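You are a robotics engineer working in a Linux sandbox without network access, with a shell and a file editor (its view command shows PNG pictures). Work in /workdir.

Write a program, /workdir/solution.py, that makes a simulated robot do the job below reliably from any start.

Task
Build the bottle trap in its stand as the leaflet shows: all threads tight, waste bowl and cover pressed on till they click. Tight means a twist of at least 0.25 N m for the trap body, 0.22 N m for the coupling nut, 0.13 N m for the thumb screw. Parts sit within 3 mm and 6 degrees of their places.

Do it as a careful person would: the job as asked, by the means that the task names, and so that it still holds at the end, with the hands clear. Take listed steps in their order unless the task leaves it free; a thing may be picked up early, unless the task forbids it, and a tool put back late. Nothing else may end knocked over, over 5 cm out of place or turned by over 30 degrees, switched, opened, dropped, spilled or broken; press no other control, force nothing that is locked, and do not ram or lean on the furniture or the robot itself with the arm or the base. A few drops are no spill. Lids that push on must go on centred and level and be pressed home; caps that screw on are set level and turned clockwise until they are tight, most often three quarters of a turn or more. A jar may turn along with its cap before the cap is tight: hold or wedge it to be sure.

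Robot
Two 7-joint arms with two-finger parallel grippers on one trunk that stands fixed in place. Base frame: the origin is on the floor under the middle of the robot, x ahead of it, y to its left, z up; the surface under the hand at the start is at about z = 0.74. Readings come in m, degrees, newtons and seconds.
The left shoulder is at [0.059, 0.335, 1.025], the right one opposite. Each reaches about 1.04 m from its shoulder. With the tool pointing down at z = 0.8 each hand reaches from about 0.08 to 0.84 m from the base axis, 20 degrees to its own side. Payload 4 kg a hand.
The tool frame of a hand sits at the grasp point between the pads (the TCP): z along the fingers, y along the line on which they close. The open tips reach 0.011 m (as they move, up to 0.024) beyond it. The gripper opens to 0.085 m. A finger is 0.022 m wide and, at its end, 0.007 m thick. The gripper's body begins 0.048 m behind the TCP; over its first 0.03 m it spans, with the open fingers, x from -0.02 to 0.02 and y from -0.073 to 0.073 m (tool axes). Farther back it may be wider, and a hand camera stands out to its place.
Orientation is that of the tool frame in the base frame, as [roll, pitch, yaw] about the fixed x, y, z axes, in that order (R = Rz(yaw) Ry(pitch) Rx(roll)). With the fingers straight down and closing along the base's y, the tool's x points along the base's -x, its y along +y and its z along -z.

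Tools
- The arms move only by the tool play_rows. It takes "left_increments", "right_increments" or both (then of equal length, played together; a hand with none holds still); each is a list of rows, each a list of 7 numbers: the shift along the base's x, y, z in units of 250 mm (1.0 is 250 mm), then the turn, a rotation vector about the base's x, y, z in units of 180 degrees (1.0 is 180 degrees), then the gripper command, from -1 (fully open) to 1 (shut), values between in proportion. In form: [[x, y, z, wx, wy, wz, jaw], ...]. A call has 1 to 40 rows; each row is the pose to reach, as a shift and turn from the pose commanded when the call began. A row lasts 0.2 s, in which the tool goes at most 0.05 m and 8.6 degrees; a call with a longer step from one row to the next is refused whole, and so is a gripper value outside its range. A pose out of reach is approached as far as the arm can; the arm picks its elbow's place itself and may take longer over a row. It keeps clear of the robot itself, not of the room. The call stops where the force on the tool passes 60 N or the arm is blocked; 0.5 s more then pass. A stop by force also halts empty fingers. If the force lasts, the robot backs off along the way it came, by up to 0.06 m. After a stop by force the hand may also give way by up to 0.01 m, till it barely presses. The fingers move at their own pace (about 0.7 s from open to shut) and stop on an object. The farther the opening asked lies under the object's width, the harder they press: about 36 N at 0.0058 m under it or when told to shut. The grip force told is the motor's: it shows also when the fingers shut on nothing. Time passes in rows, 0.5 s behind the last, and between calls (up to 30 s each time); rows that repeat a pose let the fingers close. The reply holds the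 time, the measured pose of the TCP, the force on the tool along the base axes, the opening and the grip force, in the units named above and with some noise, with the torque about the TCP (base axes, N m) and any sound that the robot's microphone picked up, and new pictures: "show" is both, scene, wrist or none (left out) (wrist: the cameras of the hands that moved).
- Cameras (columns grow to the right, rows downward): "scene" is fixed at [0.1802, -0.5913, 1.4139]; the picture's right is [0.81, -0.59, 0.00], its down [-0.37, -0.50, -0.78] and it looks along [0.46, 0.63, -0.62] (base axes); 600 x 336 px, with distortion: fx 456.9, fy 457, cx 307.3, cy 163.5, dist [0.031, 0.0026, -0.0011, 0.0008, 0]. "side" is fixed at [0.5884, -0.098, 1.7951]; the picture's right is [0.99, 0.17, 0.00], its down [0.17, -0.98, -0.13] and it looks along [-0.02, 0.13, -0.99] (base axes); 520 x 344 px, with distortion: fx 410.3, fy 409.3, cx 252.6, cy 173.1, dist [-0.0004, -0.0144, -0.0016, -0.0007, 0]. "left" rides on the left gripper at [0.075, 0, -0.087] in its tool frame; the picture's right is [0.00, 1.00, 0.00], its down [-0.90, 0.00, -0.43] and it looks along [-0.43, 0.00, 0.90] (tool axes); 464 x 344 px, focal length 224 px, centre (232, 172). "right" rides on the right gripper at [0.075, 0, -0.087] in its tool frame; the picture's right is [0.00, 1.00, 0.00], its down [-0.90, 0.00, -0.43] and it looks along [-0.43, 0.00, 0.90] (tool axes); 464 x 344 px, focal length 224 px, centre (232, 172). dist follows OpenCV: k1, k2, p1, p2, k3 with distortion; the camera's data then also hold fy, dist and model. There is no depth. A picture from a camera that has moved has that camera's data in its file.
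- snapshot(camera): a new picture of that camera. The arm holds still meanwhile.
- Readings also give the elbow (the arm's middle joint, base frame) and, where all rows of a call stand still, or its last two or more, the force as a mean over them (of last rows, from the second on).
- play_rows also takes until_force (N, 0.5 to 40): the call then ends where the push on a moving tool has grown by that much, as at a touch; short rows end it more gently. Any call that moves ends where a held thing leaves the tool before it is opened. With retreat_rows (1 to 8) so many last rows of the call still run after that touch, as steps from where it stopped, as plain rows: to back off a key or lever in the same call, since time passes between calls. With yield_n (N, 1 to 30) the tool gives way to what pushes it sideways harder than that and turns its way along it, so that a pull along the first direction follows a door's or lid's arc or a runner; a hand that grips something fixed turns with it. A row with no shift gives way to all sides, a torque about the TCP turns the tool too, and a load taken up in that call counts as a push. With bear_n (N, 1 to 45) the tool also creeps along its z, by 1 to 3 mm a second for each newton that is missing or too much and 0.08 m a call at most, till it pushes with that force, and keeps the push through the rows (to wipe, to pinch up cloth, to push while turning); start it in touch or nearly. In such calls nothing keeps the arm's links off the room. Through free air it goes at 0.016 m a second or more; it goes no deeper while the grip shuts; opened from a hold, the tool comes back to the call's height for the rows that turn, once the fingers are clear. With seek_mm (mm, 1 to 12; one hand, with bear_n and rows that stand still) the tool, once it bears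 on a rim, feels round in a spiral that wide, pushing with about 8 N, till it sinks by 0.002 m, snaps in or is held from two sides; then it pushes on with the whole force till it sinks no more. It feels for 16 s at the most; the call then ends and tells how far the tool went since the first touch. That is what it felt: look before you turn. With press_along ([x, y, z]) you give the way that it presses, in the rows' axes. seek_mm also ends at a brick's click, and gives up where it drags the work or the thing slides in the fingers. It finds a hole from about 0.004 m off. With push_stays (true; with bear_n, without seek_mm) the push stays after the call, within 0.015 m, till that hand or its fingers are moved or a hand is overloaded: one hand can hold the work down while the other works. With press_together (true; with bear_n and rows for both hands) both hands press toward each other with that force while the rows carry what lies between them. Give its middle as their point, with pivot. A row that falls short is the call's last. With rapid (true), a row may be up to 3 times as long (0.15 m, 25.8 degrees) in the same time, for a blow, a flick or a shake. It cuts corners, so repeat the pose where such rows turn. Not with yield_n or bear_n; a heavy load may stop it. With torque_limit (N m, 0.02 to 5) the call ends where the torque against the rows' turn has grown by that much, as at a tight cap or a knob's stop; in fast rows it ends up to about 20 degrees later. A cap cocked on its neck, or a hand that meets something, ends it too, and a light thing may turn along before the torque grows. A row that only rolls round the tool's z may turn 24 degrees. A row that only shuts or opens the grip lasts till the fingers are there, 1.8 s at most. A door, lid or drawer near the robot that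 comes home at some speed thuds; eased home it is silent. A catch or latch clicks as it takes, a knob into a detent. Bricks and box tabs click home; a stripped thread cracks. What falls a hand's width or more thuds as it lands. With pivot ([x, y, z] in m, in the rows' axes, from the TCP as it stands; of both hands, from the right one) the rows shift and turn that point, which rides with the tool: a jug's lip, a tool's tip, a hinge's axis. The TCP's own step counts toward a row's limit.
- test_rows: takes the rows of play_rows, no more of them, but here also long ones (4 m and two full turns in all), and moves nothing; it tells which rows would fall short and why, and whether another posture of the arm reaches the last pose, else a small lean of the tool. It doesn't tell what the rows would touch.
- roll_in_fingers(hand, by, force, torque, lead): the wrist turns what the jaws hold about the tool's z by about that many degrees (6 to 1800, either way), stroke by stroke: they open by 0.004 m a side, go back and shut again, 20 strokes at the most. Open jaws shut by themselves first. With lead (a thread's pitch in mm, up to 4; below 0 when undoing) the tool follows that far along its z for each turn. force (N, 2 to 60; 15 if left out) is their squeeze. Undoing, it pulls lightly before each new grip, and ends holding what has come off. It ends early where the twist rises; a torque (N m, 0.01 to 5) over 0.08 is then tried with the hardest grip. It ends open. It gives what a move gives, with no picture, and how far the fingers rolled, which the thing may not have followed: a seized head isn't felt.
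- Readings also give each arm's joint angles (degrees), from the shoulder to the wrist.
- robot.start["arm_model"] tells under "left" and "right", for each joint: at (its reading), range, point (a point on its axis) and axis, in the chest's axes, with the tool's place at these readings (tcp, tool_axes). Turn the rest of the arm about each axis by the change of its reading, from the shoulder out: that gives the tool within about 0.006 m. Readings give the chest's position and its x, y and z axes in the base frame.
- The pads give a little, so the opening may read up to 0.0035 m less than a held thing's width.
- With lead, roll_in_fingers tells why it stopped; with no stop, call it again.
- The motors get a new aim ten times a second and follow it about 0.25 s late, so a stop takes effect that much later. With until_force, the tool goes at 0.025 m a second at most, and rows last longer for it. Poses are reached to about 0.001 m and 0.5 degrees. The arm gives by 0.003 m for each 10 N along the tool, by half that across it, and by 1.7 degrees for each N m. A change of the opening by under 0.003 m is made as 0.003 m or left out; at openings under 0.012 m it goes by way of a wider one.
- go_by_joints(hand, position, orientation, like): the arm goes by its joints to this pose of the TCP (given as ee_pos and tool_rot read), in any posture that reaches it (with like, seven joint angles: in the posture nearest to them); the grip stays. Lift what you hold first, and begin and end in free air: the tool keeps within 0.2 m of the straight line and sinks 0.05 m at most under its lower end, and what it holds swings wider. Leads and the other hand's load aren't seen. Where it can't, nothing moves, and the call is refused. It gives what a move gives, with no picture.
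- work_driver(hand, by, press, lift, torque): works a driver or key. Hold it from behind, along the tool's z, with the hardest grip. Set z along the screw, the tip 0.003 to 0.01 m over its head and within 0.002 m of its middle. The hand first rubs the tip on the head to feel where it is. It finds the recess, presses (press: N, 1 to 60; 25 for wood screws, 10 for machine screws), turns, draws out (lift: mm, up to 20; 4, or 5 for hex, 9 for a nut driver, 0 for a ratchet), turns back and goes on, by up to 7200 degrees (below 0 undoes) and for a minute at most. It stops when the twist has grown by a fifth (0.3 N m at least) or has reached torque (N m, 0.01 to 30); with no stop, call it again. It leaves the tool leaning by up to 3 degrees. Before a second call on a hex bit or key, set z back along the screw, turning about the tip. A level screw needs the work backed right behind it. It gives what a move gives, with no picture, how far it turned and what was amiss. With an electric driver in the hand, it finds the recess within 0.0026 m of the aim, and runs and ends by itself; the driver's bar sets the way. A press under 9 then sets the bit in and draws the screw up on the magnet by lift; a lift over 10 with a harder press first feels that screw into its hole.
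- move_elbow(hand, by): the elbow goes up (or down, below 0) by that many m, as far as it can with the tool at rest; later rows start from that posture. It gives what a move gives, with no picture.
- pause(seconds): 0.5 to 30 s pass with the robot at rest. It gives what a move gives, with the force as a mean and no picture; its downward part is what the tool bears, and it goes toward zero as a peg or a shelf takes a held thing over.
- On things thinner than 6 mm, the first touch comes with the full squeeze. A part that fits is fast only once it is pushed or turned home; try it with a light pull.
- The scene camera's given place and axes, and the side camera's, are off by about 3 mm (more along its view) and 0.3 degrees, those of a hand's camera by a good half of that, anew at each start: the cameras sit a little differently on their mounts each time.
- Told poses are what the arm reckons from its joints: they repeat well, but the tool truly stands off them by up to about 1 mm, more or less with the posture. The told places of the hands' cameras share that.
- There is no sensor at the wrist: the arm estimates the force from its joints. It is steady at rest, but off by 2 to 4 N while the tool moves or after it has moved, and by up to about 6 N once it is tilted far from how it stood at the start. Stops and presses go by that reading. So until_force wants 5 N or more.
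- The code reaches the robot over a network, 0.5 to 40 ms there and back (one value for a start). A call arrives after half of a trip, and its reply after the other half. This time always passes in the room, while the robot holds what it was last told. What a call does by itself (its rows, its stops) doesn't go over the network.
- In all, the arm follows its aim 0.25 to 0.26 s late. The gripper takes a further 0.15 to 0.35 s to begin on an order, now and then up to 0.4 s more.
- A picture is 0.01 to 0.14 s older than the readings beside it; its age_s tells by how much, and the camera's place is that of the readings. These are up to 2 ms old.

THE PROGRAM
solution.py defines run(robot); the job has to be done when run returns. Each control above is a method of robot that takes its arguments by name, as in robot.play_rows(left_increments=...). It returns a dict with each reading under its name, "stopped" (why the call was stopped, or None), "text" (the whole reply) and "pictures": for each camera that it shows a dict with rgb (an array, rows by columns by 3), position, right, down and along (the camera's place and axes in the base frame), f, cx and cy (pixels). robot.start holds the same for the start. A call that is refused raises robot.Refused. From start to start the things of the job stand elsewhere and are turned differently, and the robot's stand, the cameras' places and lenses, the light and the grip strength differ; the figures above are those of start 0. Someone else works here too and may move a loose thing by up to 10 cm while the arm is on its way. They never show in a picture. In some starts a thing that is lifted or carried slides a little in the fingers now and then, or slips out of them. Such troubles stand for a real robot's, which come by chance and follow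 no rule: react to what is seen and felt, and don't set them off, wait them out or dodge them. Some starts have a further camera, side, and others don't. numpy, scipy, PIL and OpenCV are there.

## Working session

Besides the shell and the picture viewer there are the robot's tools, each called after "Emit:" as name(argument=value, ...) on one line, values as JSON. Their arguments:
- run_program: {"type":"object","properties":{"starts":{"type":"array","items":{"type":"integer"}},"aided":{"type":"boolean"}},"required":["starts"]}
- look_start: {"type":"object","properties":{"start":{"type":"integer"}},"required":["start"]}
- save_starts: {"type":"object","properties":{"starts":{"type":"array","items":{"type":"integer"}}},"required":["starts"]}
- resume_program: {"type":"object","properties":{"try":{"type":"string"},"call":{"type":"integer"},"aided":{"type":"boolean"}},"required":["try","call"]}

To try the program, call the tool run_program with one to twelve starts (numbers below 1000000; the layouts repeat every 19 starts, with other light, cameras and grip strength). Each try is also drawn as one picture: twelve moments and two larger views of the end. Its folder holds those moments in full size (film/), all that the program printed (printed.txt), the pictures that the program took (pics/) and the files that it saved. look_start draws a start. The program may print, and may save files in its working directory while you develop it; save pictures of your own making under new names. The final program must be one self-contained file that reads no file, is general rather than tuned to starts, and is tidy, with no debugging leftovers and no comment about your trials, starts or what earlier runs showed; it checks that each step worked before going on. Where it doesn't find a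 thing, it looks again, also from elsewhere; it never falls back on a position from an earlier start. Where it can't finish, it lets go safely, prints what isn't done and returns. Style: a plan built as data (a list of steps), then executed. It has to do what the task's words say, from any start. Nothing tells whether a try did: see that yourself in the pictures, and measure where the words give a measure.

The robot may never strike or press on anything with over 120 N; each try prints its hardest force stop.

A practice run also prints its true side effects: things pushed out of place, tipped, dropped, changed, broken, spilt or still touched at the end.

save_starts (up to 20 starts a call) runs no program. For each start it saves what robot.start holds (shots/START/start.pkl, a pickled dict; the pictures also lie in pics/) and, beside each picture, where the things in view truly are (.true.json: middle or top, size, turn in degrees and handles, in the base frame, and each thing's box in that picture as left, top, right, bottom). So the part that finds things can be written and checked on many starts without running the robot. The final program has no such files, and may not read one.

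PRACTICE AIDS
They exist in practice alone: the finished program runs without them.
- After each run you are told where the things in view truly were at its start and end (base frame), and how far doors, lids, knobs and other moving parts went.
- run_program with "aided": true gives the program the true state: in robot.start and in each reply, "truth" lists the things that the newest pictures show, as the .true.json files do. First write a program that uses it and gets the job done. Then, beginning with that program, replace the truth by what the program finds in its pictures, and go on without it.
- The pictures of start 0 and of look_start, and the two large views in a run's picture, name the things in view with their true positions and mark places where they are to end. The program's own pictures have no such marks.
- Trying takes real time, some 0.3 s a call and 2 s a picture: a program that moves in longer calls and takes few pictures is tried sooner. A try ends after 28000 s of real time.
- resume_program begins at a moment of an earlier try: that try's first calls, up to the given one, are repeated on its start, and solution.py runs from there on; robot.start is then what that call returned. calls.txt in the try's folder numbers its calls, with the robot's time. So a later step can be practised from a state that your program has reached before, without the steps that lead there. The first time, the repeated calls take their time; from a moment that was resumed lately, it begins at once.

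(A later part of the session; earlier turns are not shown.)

Emit:
run_program(starts=[137,138,140,141,142,143,144,145,146,147], aided=true)

```text
start 137: the program ran to its end; ended at 2075 s after 1458 calls; force stops 0; side effects: none; picture: runs/071_start137/film.png
truly, at the start (base frame, m): trap cup middle [0.511, 0.081, 0.785], turned -90.0 degrees; hair sieve middle [0.601, 0.081, 0.78], turned -90.0 degrees; cup seal middle [0.691, 0.081, 0.765], turned -90.0 degrees; dip pipe middle [0.601, 0.171, 0.819], turned -90.0 degrees; pipe washer middle [0.511, 0.171, 0.766], turned -90.0 degrees; slip ring middle [0.511, 0.256, 0.765], turned -90.0 degrees; waste gasket middle [0.601, -0.179, 0.765], turned -90.0 degrees; fibre washer middle [0.691, -0.179, 0.765], turned -90.0 degrees; waste strainer middle [0.68, -0.364, 0.765], turned 157.0 degrees; trap body middle [0.693, 0.241, 0.781], turned 77.0 degrees; coupling nut middle [0.595, 0.3, 0.77], turned -111.0 degrees; waste bowl middle [0.704, -0.263, 0.78], turned -169.0 degrees; thumb screw middle [0.64, -0.25, 0.765], turned 5.0 degrees; waste cover middle [0.51, -0.073, 0.765], turned 152.0 degrees; trap parts board middle [0.596, -0.049, 0.759], turned -90.0 degrees; trap stand middle [0.636, -0.049, 0.773], turned -90.0 degrees
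truly, at the end (base frame, m): trap cup middle [0.637, -0.048, 0.805], turned -32.0 degrees; hair sieve middle [0.636, -0.047, 0.819], turned -48.0 degrees; cup seal middle [0.637, -0.047, 0.818], turned -78.0 degrees; dip pipe middle [0.636, -0.048, 0.888], turned -157.0 degrees; pipe washer middle [0.636, -0.048, 0.903], turned -88.0 degrees; slip ring middle [0.636, -0.048, 0.909], turned -127.0 degrees; waste gasket middle [0.637, -0.048, 0.976], turned -95.0 degrees; fibre washer middle [0.637, -0.048, 0.981], turned -95.0 degrees; waste strainer middle [0.636, -0.048, 0.976], turned -134.0 degrees; trap body middle [0.637, -0.068, 0.859], turned -89.0 degrees; coupling nut middle [0.637, -0.048, 0.901], turned 165.0 degrees; waste bowl middle [0.636, -0.048, 0.958], turned -79.0 degrees; thumb screw middle [0.636, -0.048, 0.979], turned 50.0 degrees; waste cover middle [0.636, -0.048, 0.999], turned -78.0 degrees; brown mailer left front ear middle [0.469, -0.611, 0.741], turned to -0.0 degrees (shut 90.0, open 0.0); cup divider middle [0.643, 0.584, 0.806], turned -90.0 degrees
truly, parts that move: brown mailer left inner wall turns from 90 (shut) to 0 (open) degrees: 0 at the start, 0 to 0 on the way, 0 at the end; brown mailer left front ear turns from 90 (shut) to 0 (open) degrees: -0 at the start, -0 to -0 on the way, -0 at the end
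The bottle trap is built.

start 138: the program ran to its end; ended at 1760 s after 1303 calls; force stops 0; side effects: none; picture: runs/071_start138/film.png
truly, at the start (base frame, m): trap cup middle [0.51, -0.166, 0.785], turned 88.0 degrees; hair sieve middle [0.71, 0.284, 0.78], turned -87.0 degrees; cup seal middle [0.691, 0.081, 0.765], turned -90.0 degrees; dip pipe middle [0.625, 0.203, 0.819], turned -100.0 degrees; pipe washer middle [0.511, 0.171, 0.766], turned -90.0 degrees; slip ring middle [0.511, 0.256, 0.765], turned -90.0 degrees; waste gasket middle [0.601, -0.179, 0.765], turned -90.0 degrees; fibre washer middle [0.691, -0.179, 0.765], turned -90.0 degrees; waste strainer middle [0.511, -0.269, 0.765], turned -90.0 degrees; trap body middle [0.748, 0.163, 0.775], turned -180.0 degrees; coupling nut middle [0.523, 0.08, 0.77], turned 165.0 degrees; waste bowl middle [0.507, -0.086, 0.78], turned -82.0 degrees; thumb screw middle [0.561, -0.326, 0.765], turned -47.0 degrees; waste cover middle [0.688, -0.307, 0.765], turned -170.0 degrees; trap parts board middle [0.596, -0.049, 0.759], turned -90.0 degrees; trap stand middle [0.636, -0.049, 0.773], turned -90.0 degrees
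truly, at the end (base frame, m): trap cup middle [0.637, -0.048, 0.805], turned 149.0 degrees; hair sieve middle [0.637, -0.049, 0.819], turned -168.0 degrees; cup seal middle [0.636, -0.049, 0.818], turned -102.0 degrees; dip pipe middle [0.637, -0.048, 0.888], turned -164.0 degrees; pipe washer middle [0.636, -0.048, 0.903], turned -73.0 degrees; slip ring middle [0.637, -0.049, 0.909], turned -126.0 degrees; waste gasket middle [0.637, -0.049, 0.976], turned -89.0 degrees; fibre washer middle [0.637, -0.049, 0.981], turned -89.0 degrees; waste strainer middle [0.637, -0.049, 0.976], turned 41.0 degrees; trap body middle [0.638, -0.068, 0.859], turned -87.0 degrees; coupling nut middle [0.637, -0.048, 0.901], turned -166.0 degrees; waste bowl middle [0.637, -0.048, 0.958], turned -36.0 degrees; thumb screw middle [0.637, -0.048, 0.979], turned 79.0 degrees; waste cover middle [0.637, -0.048, 0.999], turned -80.0 degrees; cup divider middle [0.643, 0.584, 0.806], turned -90.0 degrees; brown mailer left front ear middle [0.469, -0.611, 0.741], turned to -0.0 degrees (shut 90.0, open 0.0)
truly, parts that move: brown mailer left inner wall turns from 90 (shut) to 0 (open) degrees: 0 at the start, 0 to 0 on the way, 0 at the end; brown mailer left front ear turns from 90 (shut) to 0 (open) degrees: -0 at the start, -0 to -0 on the way, -0 at the end
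The bottle trap is built.

start 140: the program ran to its end; ended at 1564 s after 1170 calls; force stops 0; side effects: none; picture: runs/071_start140/film.png
truly, at the start (base frame, m): trap cup middle [0.461, 0.131, 0.785], turned -90.0 degrees; hair sieve middle [0.46, 0.032, 0.78], turned -22.0 degrees; cup seal middle [0.641, 0.131, 0.765], turned -90.0 degrees; dip pipe middle [0.551, 0.221, 0.819], turned -90.0 degrees; pipe washer middle [0.461, 0.221, 0.766], turned -90.0 degrees; slip ring middle [0.461, 0.306, 0.765], turned -90.0 degrees; waste gasket middle [0.551, -0.129, 0.765], turned -90.0 degrees; fibre washer middle [0.641, -0.129, 0.765], turned -90.0 degrees; waste strainer middle [0.478, -0.285, 0.765], turned -161.0 degrees; trap body middle [0.641, 0.241, 0.794], turned 90.0 degrees; coupling nut middle [0.544, 0.335, 0.77], turned 14.0 degrees; waste bowl middle [0.461, -0.129, 0.78], turned -90.0 degrees; thumb screw middle [0.492, -0.203, 0.765], turned -143.0 degrees; waste cover middle [0.59, -0.21, 0.765], turned 71.0 degrees; trap stand middle [0.586, 0.001, 0.773], turned -90.0 degrees; fudge box middle [0.596, -0.412, 0.749], turned -3.0 degrees
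truly, at the end (base frame, m): trap cup middle [0.588, 0.001, 0.805], turned -152.0 degrees; hair sieve middle [0.588, 0.0, 0.819], turned -80.0 degrees; cup seal middle [0.587, 0.001, 0.818], turned -103.0 degrees; dip pipe middle [0.588, 0.001, 0.888], turned -168.0 degrees; pipe washer middle [0.588, 0.001, 0.903], turned -134.0 degrees; slip ring middle [0.588, 0.001, 0.909], turned 117.0 degrees; waste gasket middle [0.588, 0.001, 0.976], turned -93.0 degrees; fibre washer middle [0.588, 0.001, 0.981], turned -93.0 degrees; waste strainer middle [0.588, 0.001, 0.976], turned -93.0 degrees; trap body middle [0.589, -0.019, 0.859], turned -86.0 degrees; coupling nut middle [0.588, 0.001, 0.901], turned -91.0 degrees; waste bowl middle [0.588, 0.001, 0.958], turned -30.0 degrees; thumb screw middle [0.588, 0.001, 0.979], turned 118.0 degrees; waste cover middle [0.588, 0.001, 0.999], turned 146.0 degrees; cup divider middle [0.593, 0.634, 0.806], turned -90.0 degrees; brown mailer left front ear middle [0.42, -0.561, 0.741], turned to -0.0 degrees (shut 90.0, open 0.0)
truly, parts that move: brown mailer left inner wall turns from 90 (shut) to 0 (open) degrees: 0 at the start, 0 to 0 on the way, 0 at the end; brown mailer left wall top turns from 90 (shut) to 0 (open) degrees: 0 at the start, 0 to 0 on the way, 0 at the end; brown mailer left front ear turns from 90 (shut) to 0 (open) degrees: -0 at the start, -0 to -0 on the way, -0 at the end; brown mailer left outer wall turns from 90 (shut) to 0 (open) degrees: -0 at the start, -0 to -0 on the way, -0 at the end
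The bottle trap is built.

start 141: the program ran to its end; ended at 1966 s after 1408 calls; force stops 0; side effects: none; picture: runs/071_start141/film.png
truly, at the start (base frame, m): trap cup middle [0.557, -0.099, 0.785], turned -154.0 degrees; hair sieve middle [0.666, 0.048, 0.78], turned 123.0 degrees; cup seal middle [0.741, 0.031, 0.765], turned -90.0 degrees; dip pipe middle [0.621, 0.14, 0.819], turned -90.0 degrees; pipe washer middle [0.561, 0.121, 0.766], turned -90.0 degrees; slip ring middle [0.561, 0.206, 0.765], turned -90.0 degrees; waste gasket middle [0.651, -0.229, 0.765], turned -90.0 degrees; fibre washer middle [0.741, -0.229, 0.765], turned -90.0 degrees; waste strainer middle [0.599, -0.383, 0.765], turned -127.0 degrees; trap body middle [0.735, 0.189, 0.781], turned -107.0 degrees; coupling nut middle [0.651, 0.206, 0.77], turned -90.0 degrees; waste bowl middle [0.561, -0.229, 0.78], turned -90.0 degrees; thumb screw middle [0.704, -0.317, 0.765], turned 70.0 degrees; waste cover middle [0.778, -0.372, 0.765], turned -140.0 degrees; trap parts board middle [0.646, -0.099, 0.759], turned -90.0 degrees; trap stand middle [0.686, -0.099, 0.773], turned -90.0 degrees
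truly, at the end (base frame, m): trap cup middle [0.687, -0.098, 0.805], turned -92.0 degrees; hair sieve middle [0.688, -0.098, 0.819], turned 151.0 degrees; cup seal middle [0.687, -0.098, 0.818], turned 7.0 degrees; dip pipe middle [0.687, -0.098, 0.888], turned -51.0 degrees; pipe washer middle [0.687, -0.098, 0.903], turned -73.0 degrees; waste gasket middle [0.687, -0.098, 0.976], turned 180.0 degrees; fibre washer middle [0.687, -0.098, 0.981], turned -112.0 degrees; waste strainer middle [0.687, -0.098, 0.976], turned -85.0 degrees; trap body middle [0.688, -0.118, 0.859], turned -87.0 degrees; coupling nut middle [0.687, -0.098, 0.901], turned -67.0 degrees; waste bowl middle [0.687, -0.098, 0.958], turned -46.0 degrees; thumb screw middle [0.687, -0.098, 0.979], turned 105.0 degrees; waste cover middle [0.687, -0.098, 0.999], turned -65.0 degrees; brown mailer left front ear middle [0.519, -0.661, 0.741], turned to -0.0 degrees (shut 90.0, open 0.0); cup divider middle [0.693, 0.534, 0.806], turned -90.0 degrees; brown mailer left inner wall middle [0.608, -0.583, 0.741], turned to 0.0 degrees (shut 90.0, open 0.0)
truly, parts that move: brown mailer left inner wall turns from 90 (shut) to 0 (open) degrees: 0 at the start, 0 to 0 on the way, 0 at the end; brown mailer left front ear turns from 90 (shut) to 0 (open) degrees: -0 at the start, -0 to -0 on the way, -0 at the end; brown mailer left wall top turns from 90 (shut) to 0 (open) degrees: 0 at the start, 0 to 0 on the way, 0 at the end
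The bottle trap is built.

start 142: the program ran to its end; ended at 1704 s after 1259 calls; force stops 0; side effects: none; picture: runs/071_start142/film.png
truly, at the start (base frame, m): trap cup middle [0.461, 0.131, 0.785], turned -90.0 degrees; hair sieve middle [0.454, 0.034, 0.78], turned -23.0 degrees; cup seal middle [0.641, 0.131, 0.765], turned -90.0 degrees; dip pipe middle [0.63, 0.334, 0.819], turned 134.0 degrees; pipe washer middle [0.461, 0.221, 0.766], turned -90.0 degrees; slip ring middle [0.461, 0.306, 0.765], turned -90.0 degrees; waste gasket middle [0.551, -0.129, 0.765], turned -90.0 degrees; fibre washer middle [0.641, -0.129, 0.765], turned -90.0 degrees; waste strainer middle [0.477, -0.217, 0.765], turned 134.0 degrees; trap body middle [0.641, 0.241, 0.794], turned 90.0 degrees; coupling nut middle [0.551, 0.306, 0.77], turned -90.0 degrees; waste bowl middle [0.459, -0.087, 0.78], turned -21.0 degrees; thumb screw middle [0.586, -0.302, 0.765], turned -118.0 degrees; waste cover middle [0.652, -0.279, 0.765], turned 11.0 degrees; trap stand middle [0.586, 0.001, 0.773], turned -90.0 degrees; trap parts board middle [0.546, 0.001, 0.759], turned -90.0 degrees
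truly, at the end (base frame, m): trap cup middle [0.589, 0.0, 0.805], turned -152.0 degrees; hair sieve middle [0.59, 0.001, 0.819], turned -84.0 degrees; cup seal middle [0.589, 0.0, 0.818], turned -107.0 degrees; dip pipe middle [0.59, 0.001, 0.888], turned 34.0 degrees; pipe washer middle [0.59, 0.001, 0.903], turned -149.0 degrees; slip ring middle [0.59, 0.0, 0.909], turned 115.0 degrees; waste gasket middle [0.59, 0.0, 0.976], turned -96.0 degrees; fibre washer middle [0.59, 0.0, 0.981], turned -96.0 degrees; waste strainer middle [0.589, 0.0, 0.976], turned -172.0 degrees; trap body middle [0.59, -0.02, 0.859], turned -88.0 degrees; coupling nut middle [0.589, 0.0, 0.901], turned 161.0 degrees; waste bowl middle [0.59, 0.001, 0.958], turned 38.0 degrees; thumb screw middle [0.59, 0.001, 0.979], turned 88.0 degrees; waste cover middle [0.59, 0.001, 0.999], turned 100.0 degrees; cup divider middle [0.593, 0.634, 0.806], turned -90.0 degrees; brown mailer left front ear middle [0.419, -0.561, 0.741], turned to -0.0 degrees (shut 90.0, open 0.0)
truly, parts that move: brown mailer left inner wall turns from 90 (shut) to 0 (open) degrees: 0 at the start, 0 to 0 on the way, 0 at the end; brown mailer left wall top turns from 90 (shut) to 0 (open) degrees: 0 at the start, 0 to 0 on the way, 0 at the end; brown mailer left front ear turns from 90 (shut) to 0 (open) degrees: -0 at the start, -0 to -0 on the way, -0 at the end; brown mailer left outer wall turns from 90 (shut) to 0 (open) degrees: -0 at the start, -0 to -0 on the way, -0 at the end
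The bottle trap is built.

start 143: the program ran to its end; ended at 1954 s after 1388 calls; force stops 0; side effects: none; picture: runs/071_start143/film.png
truly, at the start (base frame, m): trap cup middle [0.517, 0.127, 0.785], turned -2.0 degrees; hair sieve middle [0.601, 0.181, 0.78], turned -90.0 degrees; cup seal middle [0.691, 0.181, 0.765], turned -90.0 degrees; dip pipe middle [0.601, 0.271, 0.819], turned -90.0 degrees; pipe washer middle [0.511, 0.271, 0.766], turned -90.0 degrees; slip ring middle [0.511, 0.356, 0.765], turned -90.0 degrees; waste gasket middle [0.601, -0.079, 0.765], turned -90.0 degrees; fibre washer middle [0.691, -0.079, 0.765], turned -90.0 degrees; waste strainer middle [0.505, -0.223, 0.765], turned 92.0 degrees; trap body middle [0.715, 0.309, 0.781], turned 63.0 degrees; coupling nut middle [0.577, 0.384, 0.77], turned 5.0 degrees; waste bowl middle [0.511, -0.079, 0.78], turned -90.0 degrees; thumb screw middle [0.606, -0.271, 0.765], turned 38.0 degrees; waste cover middle [0.723, -0.255, 0.765], turned 38.0 degrees; trap stand middle [0.636, 0.051, 0.773], turned -90.0 degrees; trap parts board middle [0.596, 0.051, 0.759], turned -90.0 degrees
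truly, at the end (base frame, m): trap cup middle [0.637, 0.05, 0.805], turned -91.0 degrees; hair sieve middle [0.637, 0.049, 0.819], turned -140.0 degrees; cup seal middle [0.637, 0.05, 0.818], turned -105.0 degrees; dip pipe middle [0.638, 0.05, 0.888], turned -177.0 degrees; pipe washer middle [0.638, 0.05, 0.903], turned -129.0 degrees; slip ring middle [0.638, 0.05, 0.909], turned 119.0 degrees; waste gasket middle [0.638, 0.05, 0.976], turned -110.0 degrees; fibre washer middle [0.638, 0.05, 0.981], turned -110.0 degrees; waste strainer middle [0.637, 0.05, 0.976], turned 26.0 degrees; trap body middle [0.639, 0.03, 0.859], turned -86.0 degrees; coupling nut middle [0.637, 0.05, 0.901], turned -95.0 degrees; waste bowl middle [0.638, 0.05, 0.958], turned -133.0 degrees; thumb screw middle [0.638, 0.05, 0.979], turned 111.0 degrees; waste cover middle [0.638, 0.05, 0.999], turned 97.0 degrees; brown mailer left front ear middle [0.47, -0.511, 0.741], turned to -0.0 degrees (shut 90.0, open 0.0); brown mailer front wall middle [0.469, -0.627, 0.741], turned to 0.0 degrees (shut 90.0, open 0.0)
truly, parts that move: brown mailer left front ear turns from 90 (shut) to 0 (open) degrees: -0 at the start, -0 to -0 on the way, -0 at the end; brown mailer left wall top turns from 90 (shut) to 0 (open) degrees: 0 at the start, 0 to 0 on the way, 0 at the end; brown mailer front wall turns from 90 (shut) to 0 (open) degrees: 0 at the start, 0 to 0 on the way, 0 at the end; brown mailer left outer wall turns from 90 (shut) to 0 (open) degrees: -0 at the start, -0 to -0 on the way, -0 at the end; brown mailer left inner wall turns from 90 (shut) to 0 (open) degrees: 0 at the start, 0 to 0 on the way, 0 at the end
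The bottle trap is built.

start 144: the program ran to its end; ended at 1919 s after 1314 calls; force stops 0; side effects: none; picture: runs/071_start144/film.png
truly, at the start (base frame, m): trap cup middle [0.511, 0.081, 0.785], turned -90.0 degrees; hair sieve middle [0.513, -0.009, 0.78], turned 91.0 degrees; cup seal middle [0.691, 0.081, 0.765], turned -90.0 degrees; dip pipe middle [0.719, 0.259, 0.819], turned -106.0 degrees; pipe washer middle [0.511, 0.171, 0.766], turned -90.0 degrees; slip ring middle [0.511, 0.256, 0.765], turned -90.0 degrees; waste gasket middle [0.601, -0.179, 0.765], turned -90.0 degrees; fibre washer middle [0.691, -0.179, 0.765], turned -90.0 degrees; waste strainer middle [0.514, -0.335, 0.765], turned -65.0 degrees; trap body middle [0.695, 0.187, 0.781], turned 175.0 degrees; coupling nut middle [0.587, 0.249, 0.77], turned -57.0 degrees; waste bowl middle [0.696, -0.363, 0.78], turned -54.0 degrees; thumb screw middle [0.637, -0.235, 0.765], turned 30.0 degrees; waste cover middle [0.691, -0.269, 0.765], turned -90.0 degrees; trap stand middle [0.636, -0.049, 0.773], turned -90.0 degrees; trap parts board middle [0.596, -0.049, 0.759], turned -90.0 degrees
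truly, at the end (base frame, m): trap cup middle [0.637, -0.048, 0.805], turned -31.0 degrees; hair sieve middle [0.637, -0.047, 0.819], turned 149.0 degrees; cup seal middle [0.637, -0.048, 0.818], turned -121.0 degrees; dip pipe middle [0.637, -0.048, 0.888], turned -179.0 degrees; pipe washer middle [0.637, -0.049, 0.903], turned -89.0 degrees; slip ring middle [0.637, -0.048, 0.909], turned -123.0 degrees; waste gasket middle [0.637, -0.048, 0.976], turned -133.0 degrees; fibre washer middle [0.637, -0.048, 0.981], turned -88.0 degrees; waste strainer middle [0.637, -0.049, 0.976], turned 12.0 degrees; trap body middle [0.638, -0.068, 0.859], turned -86.0 degrees; coupling nut middle [0.636, -0.048, 0.901], turned -123.0 degrees; waste bowl middle [0.637, -0.048, 0.958], turned 38.0 degrees; thumb screw middle [0.637, -0.048, 0.979], turned 75.0 degrees; waste cover middle [0.637, -0.048, 0.999], turned -1.0 degrees; brown mailer left front ear middle [0.47, -0.611, 0.741], turned to -0.0 degrees (shut 90.0, open 0.0); cup divider middle [0.643, 0.584, 0.806], turned -90.0 degrees
truly, parts that move: brown mailer left inner wall turns from 90 (shut) to 0 (open) degrees: 0 at the start, 0 to 0 on the way, 0 at the end; brown mailer left front ear turns from 90 (shut) to 0 (open) degrees: -0 at the start, -0 to -0 on the way, -0 at the end
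The bottle trap is built.

start 145: the program ran to its end; ended at 1528 s after 1164 calls; force stops 0; side effects: none; picture: runs/071_start145/film.png
truly, at the start (base frame, m): trap cup middle [0.462, 0.019, 0.785], turned -7.0 degrees; hair sieve middle [0.544, 0.178, 0.78], turned 141.0 degrees; cup seal middle [0.641, 0.131, 0.765], turned -90.0 degrees; dip pipe middle [0.546, 0.275, 0.819], turned 95.0 degrees; pipe washer middle [0.461, 0.221, 0.766], turned -90.0 degrees; slip ring middle [0.461, 0.306, 0.765], turned -90.0 degrees; waste gasket middle [0.551, -0.129, 0.765], turned -90.0 degrees; fibre washer middle [0.641, -0.129, 0.765], turned -90.0 degrees; waste strainer middle [0.459, -0.14, 0.765], turned -69.0 degrees; trap body middle [0.641, 0.241, 0.794], turned 90.0 degrees; coupling nut middle [0.577, 0.351, 0.77], turned 151.0 degrees; waste bowl middle [0.555, -0.309, 0.78], turned -48.0 degrees; thumb screw middle [0.461, -0.277, 0.765], turned -174.0 degrees; waste cover middle [0.676, -0.279, 0.765], turned -78.0 degrees; trap stand middle [0.586, 0.001, 0.773], turned -90.0 degrees; trap parts board middle [0.546, 0.001, 0.759], turned -90.0 degrees
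truly, at the end (base frame, m): trap cup middle [0.587, 0.0, 0.805], turned -30.0 degrees; hair sieve middle [0.587, 0.0, 0.819], turned 92.0 degrees; cup seal middle [0.586, 0.0, 0.818], turned -104.0 degrees; dip pipe middle [0.587, 0.0, 0.888], turned 4.0 degrees; pipe washer middle [0.587, -0.001, 0.903], turned -128.0 degrees; slip ring middle [0.587, -0.001, 0.909], turned -122.0 degrees; waste gasket middle [0.587, -0.001, 0.976], turned 17.0 degrees; fibre washer middle [0.587, -0.001, 0.981], turned -95.0 degrees; waste strainer middle [0.586, 0.0, 0.976], turned -35.0 degrees; trap body middle [0.588, -0.02, 0.859], turned -85.0 degrees; coupling nut middle [0.587, 0.0, 0.901], turned 49.0 degrees; waste bowl middle [0.587, 0.0, 0.958], turned 46.0 degrees; thumb screw middle [0.587, 0.0, 0.979], turned 78.0 degrees; waste cover middle [0.587, 0.0, 0.999], turned 11.0 degrees; cup divider middle [0.593, 0.634, 0.806], turned -90.0 degrees; brown mailer left front ear middle [0.419, -0.561, 0.741], turned to -0.0 degrees (shut 90.0, open 0.0)
truly, parts that move: brown mailer left inner wall turns from 90 (shut) to 0 (open) degrees: 0 at the start, 0 to 0 on the way, 0 at the end; brown mailer left wall top turns from 90 (shut) to 0 (open) degrees: 0 at the start, 0 to 0 on the way, 0 at the end; brown mailer left front ear turns from 90 (shut) to 0 (open) degrees: -0 at the start, -0 to -0 on the way, -0 at the end; brown mailer left outer wall turns from 90 (shut) to 0 (open) degrees: -0 at the start, -0 to -0 on the way, -0 at the end
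The bottle trap is built.

start 146: the program ran to its end; ended at 1891 s after 1343 calls; force stops 0; side effects: none; picture: runs/071_start146/film.png
truly, at the start (base frame, m): trap cup middle [0.535, 0.136, 0.785], turned -71.0 degrees; hair sieve middle [0.479, -0.103, 0.78], turned 95.0 degrees; cup seal middle [0.641, 0.131, 0.765], turned -90.0 degrees; dip pipe middle [0.539, 0.261, 0.819], turned -54.0 degrees; pipe washer middle [0.461, 0.221, 0.766], turned -90.0 degrees; slip ring middle [0.461, 0.306, 0.765], turned -90.0 degrees; waste gasket middle [0.551, -0.129, 0.765], turned -90.0 degrees; fibre washer middle [0.641, -0.129, 0.765], turned -90.0 degrees; waste strainer middle [0.461, -0.219, 0.765], turned -90.0 degrees; trap body middle [0.648, 0.246, 0.781], turned -43.0 degrees; coupling nut middle [0.459, 0.01, 0.77], turned -56.0 degrees; waste bowl middle [0.488, -0.313, 0.78], turned 171.0 degrees; thumb screw middle [0.632, -0.282, 0.765], turned -109.0 degrees; waste cover middle [0.641, -0.219, 0.765], turned -90.0 degrees; trap stand middle [0.586, 0.001, 0.773], turned -90.0 degrees; trap parts board middle [0.546, 0.001, 0.759], turned -90.0 degrees
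truly, at the end (base frame, m): trap cup middle [0.586, 0.001, 0.805], turned -92.0 degrees; hair sieve middle [0.586, 0.001, 0.819], turned 145.0 degrees; cup seal middle [0.586, 0.001, 0.818], turned -105.0 degrees; dip pipe middle [0.587, 0.002, 0.888], turned -132.0 degrees; pipe washer middle [0.587, 0.002, 0.903], turned -154.0 degrees; slip ring middle [0.587, 0.002, 0.909], turned -124.0 degrees; waste gasket middle [0.586, 0.002, 0.976], turned -108.0 degrees; fibre washer middle [0.586, 0.002, 0.981], turned -86.0 degrees; waste strainer middle [0.586, 0.002, 0.976], turned -27.0 degrees; trap body middle [0.588, -0.019, 0.859], turned -86.0 degrees; coupling nut middle [0.586, 0.001, 0.901], turned -100.0 degrees; waste bowl middle [0.587, 0.002, 0.958], turned -100.0 degrees; thumb screw middle [0.587, 0.002, 0.979], turned 104.0 degrees; waste cover middle [0.587, 0.002, 0.999], turned -12.0 degrees; cup divider middle [0.593, 0.634, 0.806], turned -90.0 degrees; brown mailer left front ear middle [0.42, -0.561, 0.741], turned to -0.0 degrees (shut 90.0, open 0.0)
truly, parts that move: brown mailer left inner wall turns from 90 (shut) to 0 (open) degrees: 0 at the start, 0 to 0 on the way, 0 at the end; brown mailer left wall top turns from 90 (shut) to 0 (open) degrees: 0 at the start, 0 to 0 on the way, 0 at the end; brown mailer left front ear turns from 90 (shut) to 0 (open) degrees: -0 at the start, -0 to -0 on the way, -0 at the end; brown mailer left outer wall turns from 90 (shut) to 0 (open) degrees: -0 at the start, -0 to -0 on the way, -0 at the end
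The bottle trap is built.

start 147: the program ran to its end; ended at 1773 s after 1328 calls; force stops 0; side effects: none; picture: runs/071_start147/film.png
truly, at the start (base frame, m): trap cup middle [0.454, 0.097, 0.785], turned -19.0 degrees; hair sieve middle [0.551, 0.131, 0.78], turned -90.0 degrees; cup seal middle [0.641, 0.131, 0.765], turned -90.0 degrees; dip pipe middle [0.619, 0.227, 0.819], turned 167.0 degrees; pipe washer middle [0.461, 0.221, 0.766], turned -90.0 degrees; slip ring middle [0.461, 0.306, 0.765], turned -90.0 degrees; waste gasket middle [0.551, -0.129, 0.765], turned -90.0 degrees; fibre washer middle [0.641, -0.129, 0.765], turned -90.0 degrees; waste strainer middle [0.675, -0.225, 0.765], turned -99.0 degrees; trap body middle [0.682, 0.349, 0.777], turned 21.0 degrees; coupling nut middle [0.557, 0.347, 0.77], turned 91.0 degrees; waste bowl middle [0.461, -0.129, 0.78], turned -90.0 degrees; thumb screw middle [0.492, -0.285, 0.765], turned -33.0 degrees; waste cover middle [0.559, -0.315, 0.765], turned 27.0 degrees; trap stand middle [0.586, 0.001, 0.773], turned -90.0 degrees; trap parts board middle [0.546, 0.001, 0.759], turned -90.0 degrees
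truly, at the end (base frame, m): trap cup middle [0.586, 0.001, 0.805], turned -92.0 degrees; hair sieve middle [0.586, 0.002, 0.819], turned -154.0 degrees; cup seal middle [0.587, 0.001, 0.818], turned -122.0 degrees; dip pipe middle [0.586, 0.0, 0.888], turned 86.0 degrees; pipe washer middle [0.586, 0.001, 0.903], turned -141.0 degrees; slip ring middle [0.586, 0.001, 0.909], turned -124.0 degrees; waste gasket middle [0.586, 0.001, 0.976], turned -106.0 degrees; fibre washer middle [0.586, 0.001, 0.981], turned -83.0 degrees; waste strainer middle [0.586, 0.0, 0.976], turned -20.0 degrees; trap body middle [0.587, -0.019, 0.859], turned -87.0 degrees; coupling nut middle [0.586, 0.001, 0.901], turned -14.0 degrees; waste bowl middle [0.586, 0.0, 0.958], turned -32.0 degrees; thumb screw middle [0.586, 0.0, 0.979], turned 87.0 degrees; waste cover middle [0.586, 0.0, 0.999], turned 117.0 degrees; cup divider middle [0.593, 0.634, 0.806], turned -90.0 degrees; brown mailer left front ear middle [0.42, -0.561, 0.741], turned to -0.0 degrees (shut 90.0, open 0.0)
truly, parts that move: brown mailer left inner wall turns from 90 (shut) to 0 (open) degrees: 0 at the start, 0 to 0 on the way, 0 at the end; brown mailer left wall top turns from 90 (shut) to 0 (open) degrees: 0 at the start, 0 to 0 on the way, 0 at the end; brown mailer left front ear turns from 90 (shut) to 0 (open) degrees: -0 at the start, -0 to -0 on the way, -0 at the end; brown mailer left outer wall turns from 90 (shut) to 0 (open) degrees: -0 at the start, -0 to -0 on the way, -0 at the end
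The bottle trap is built.
```

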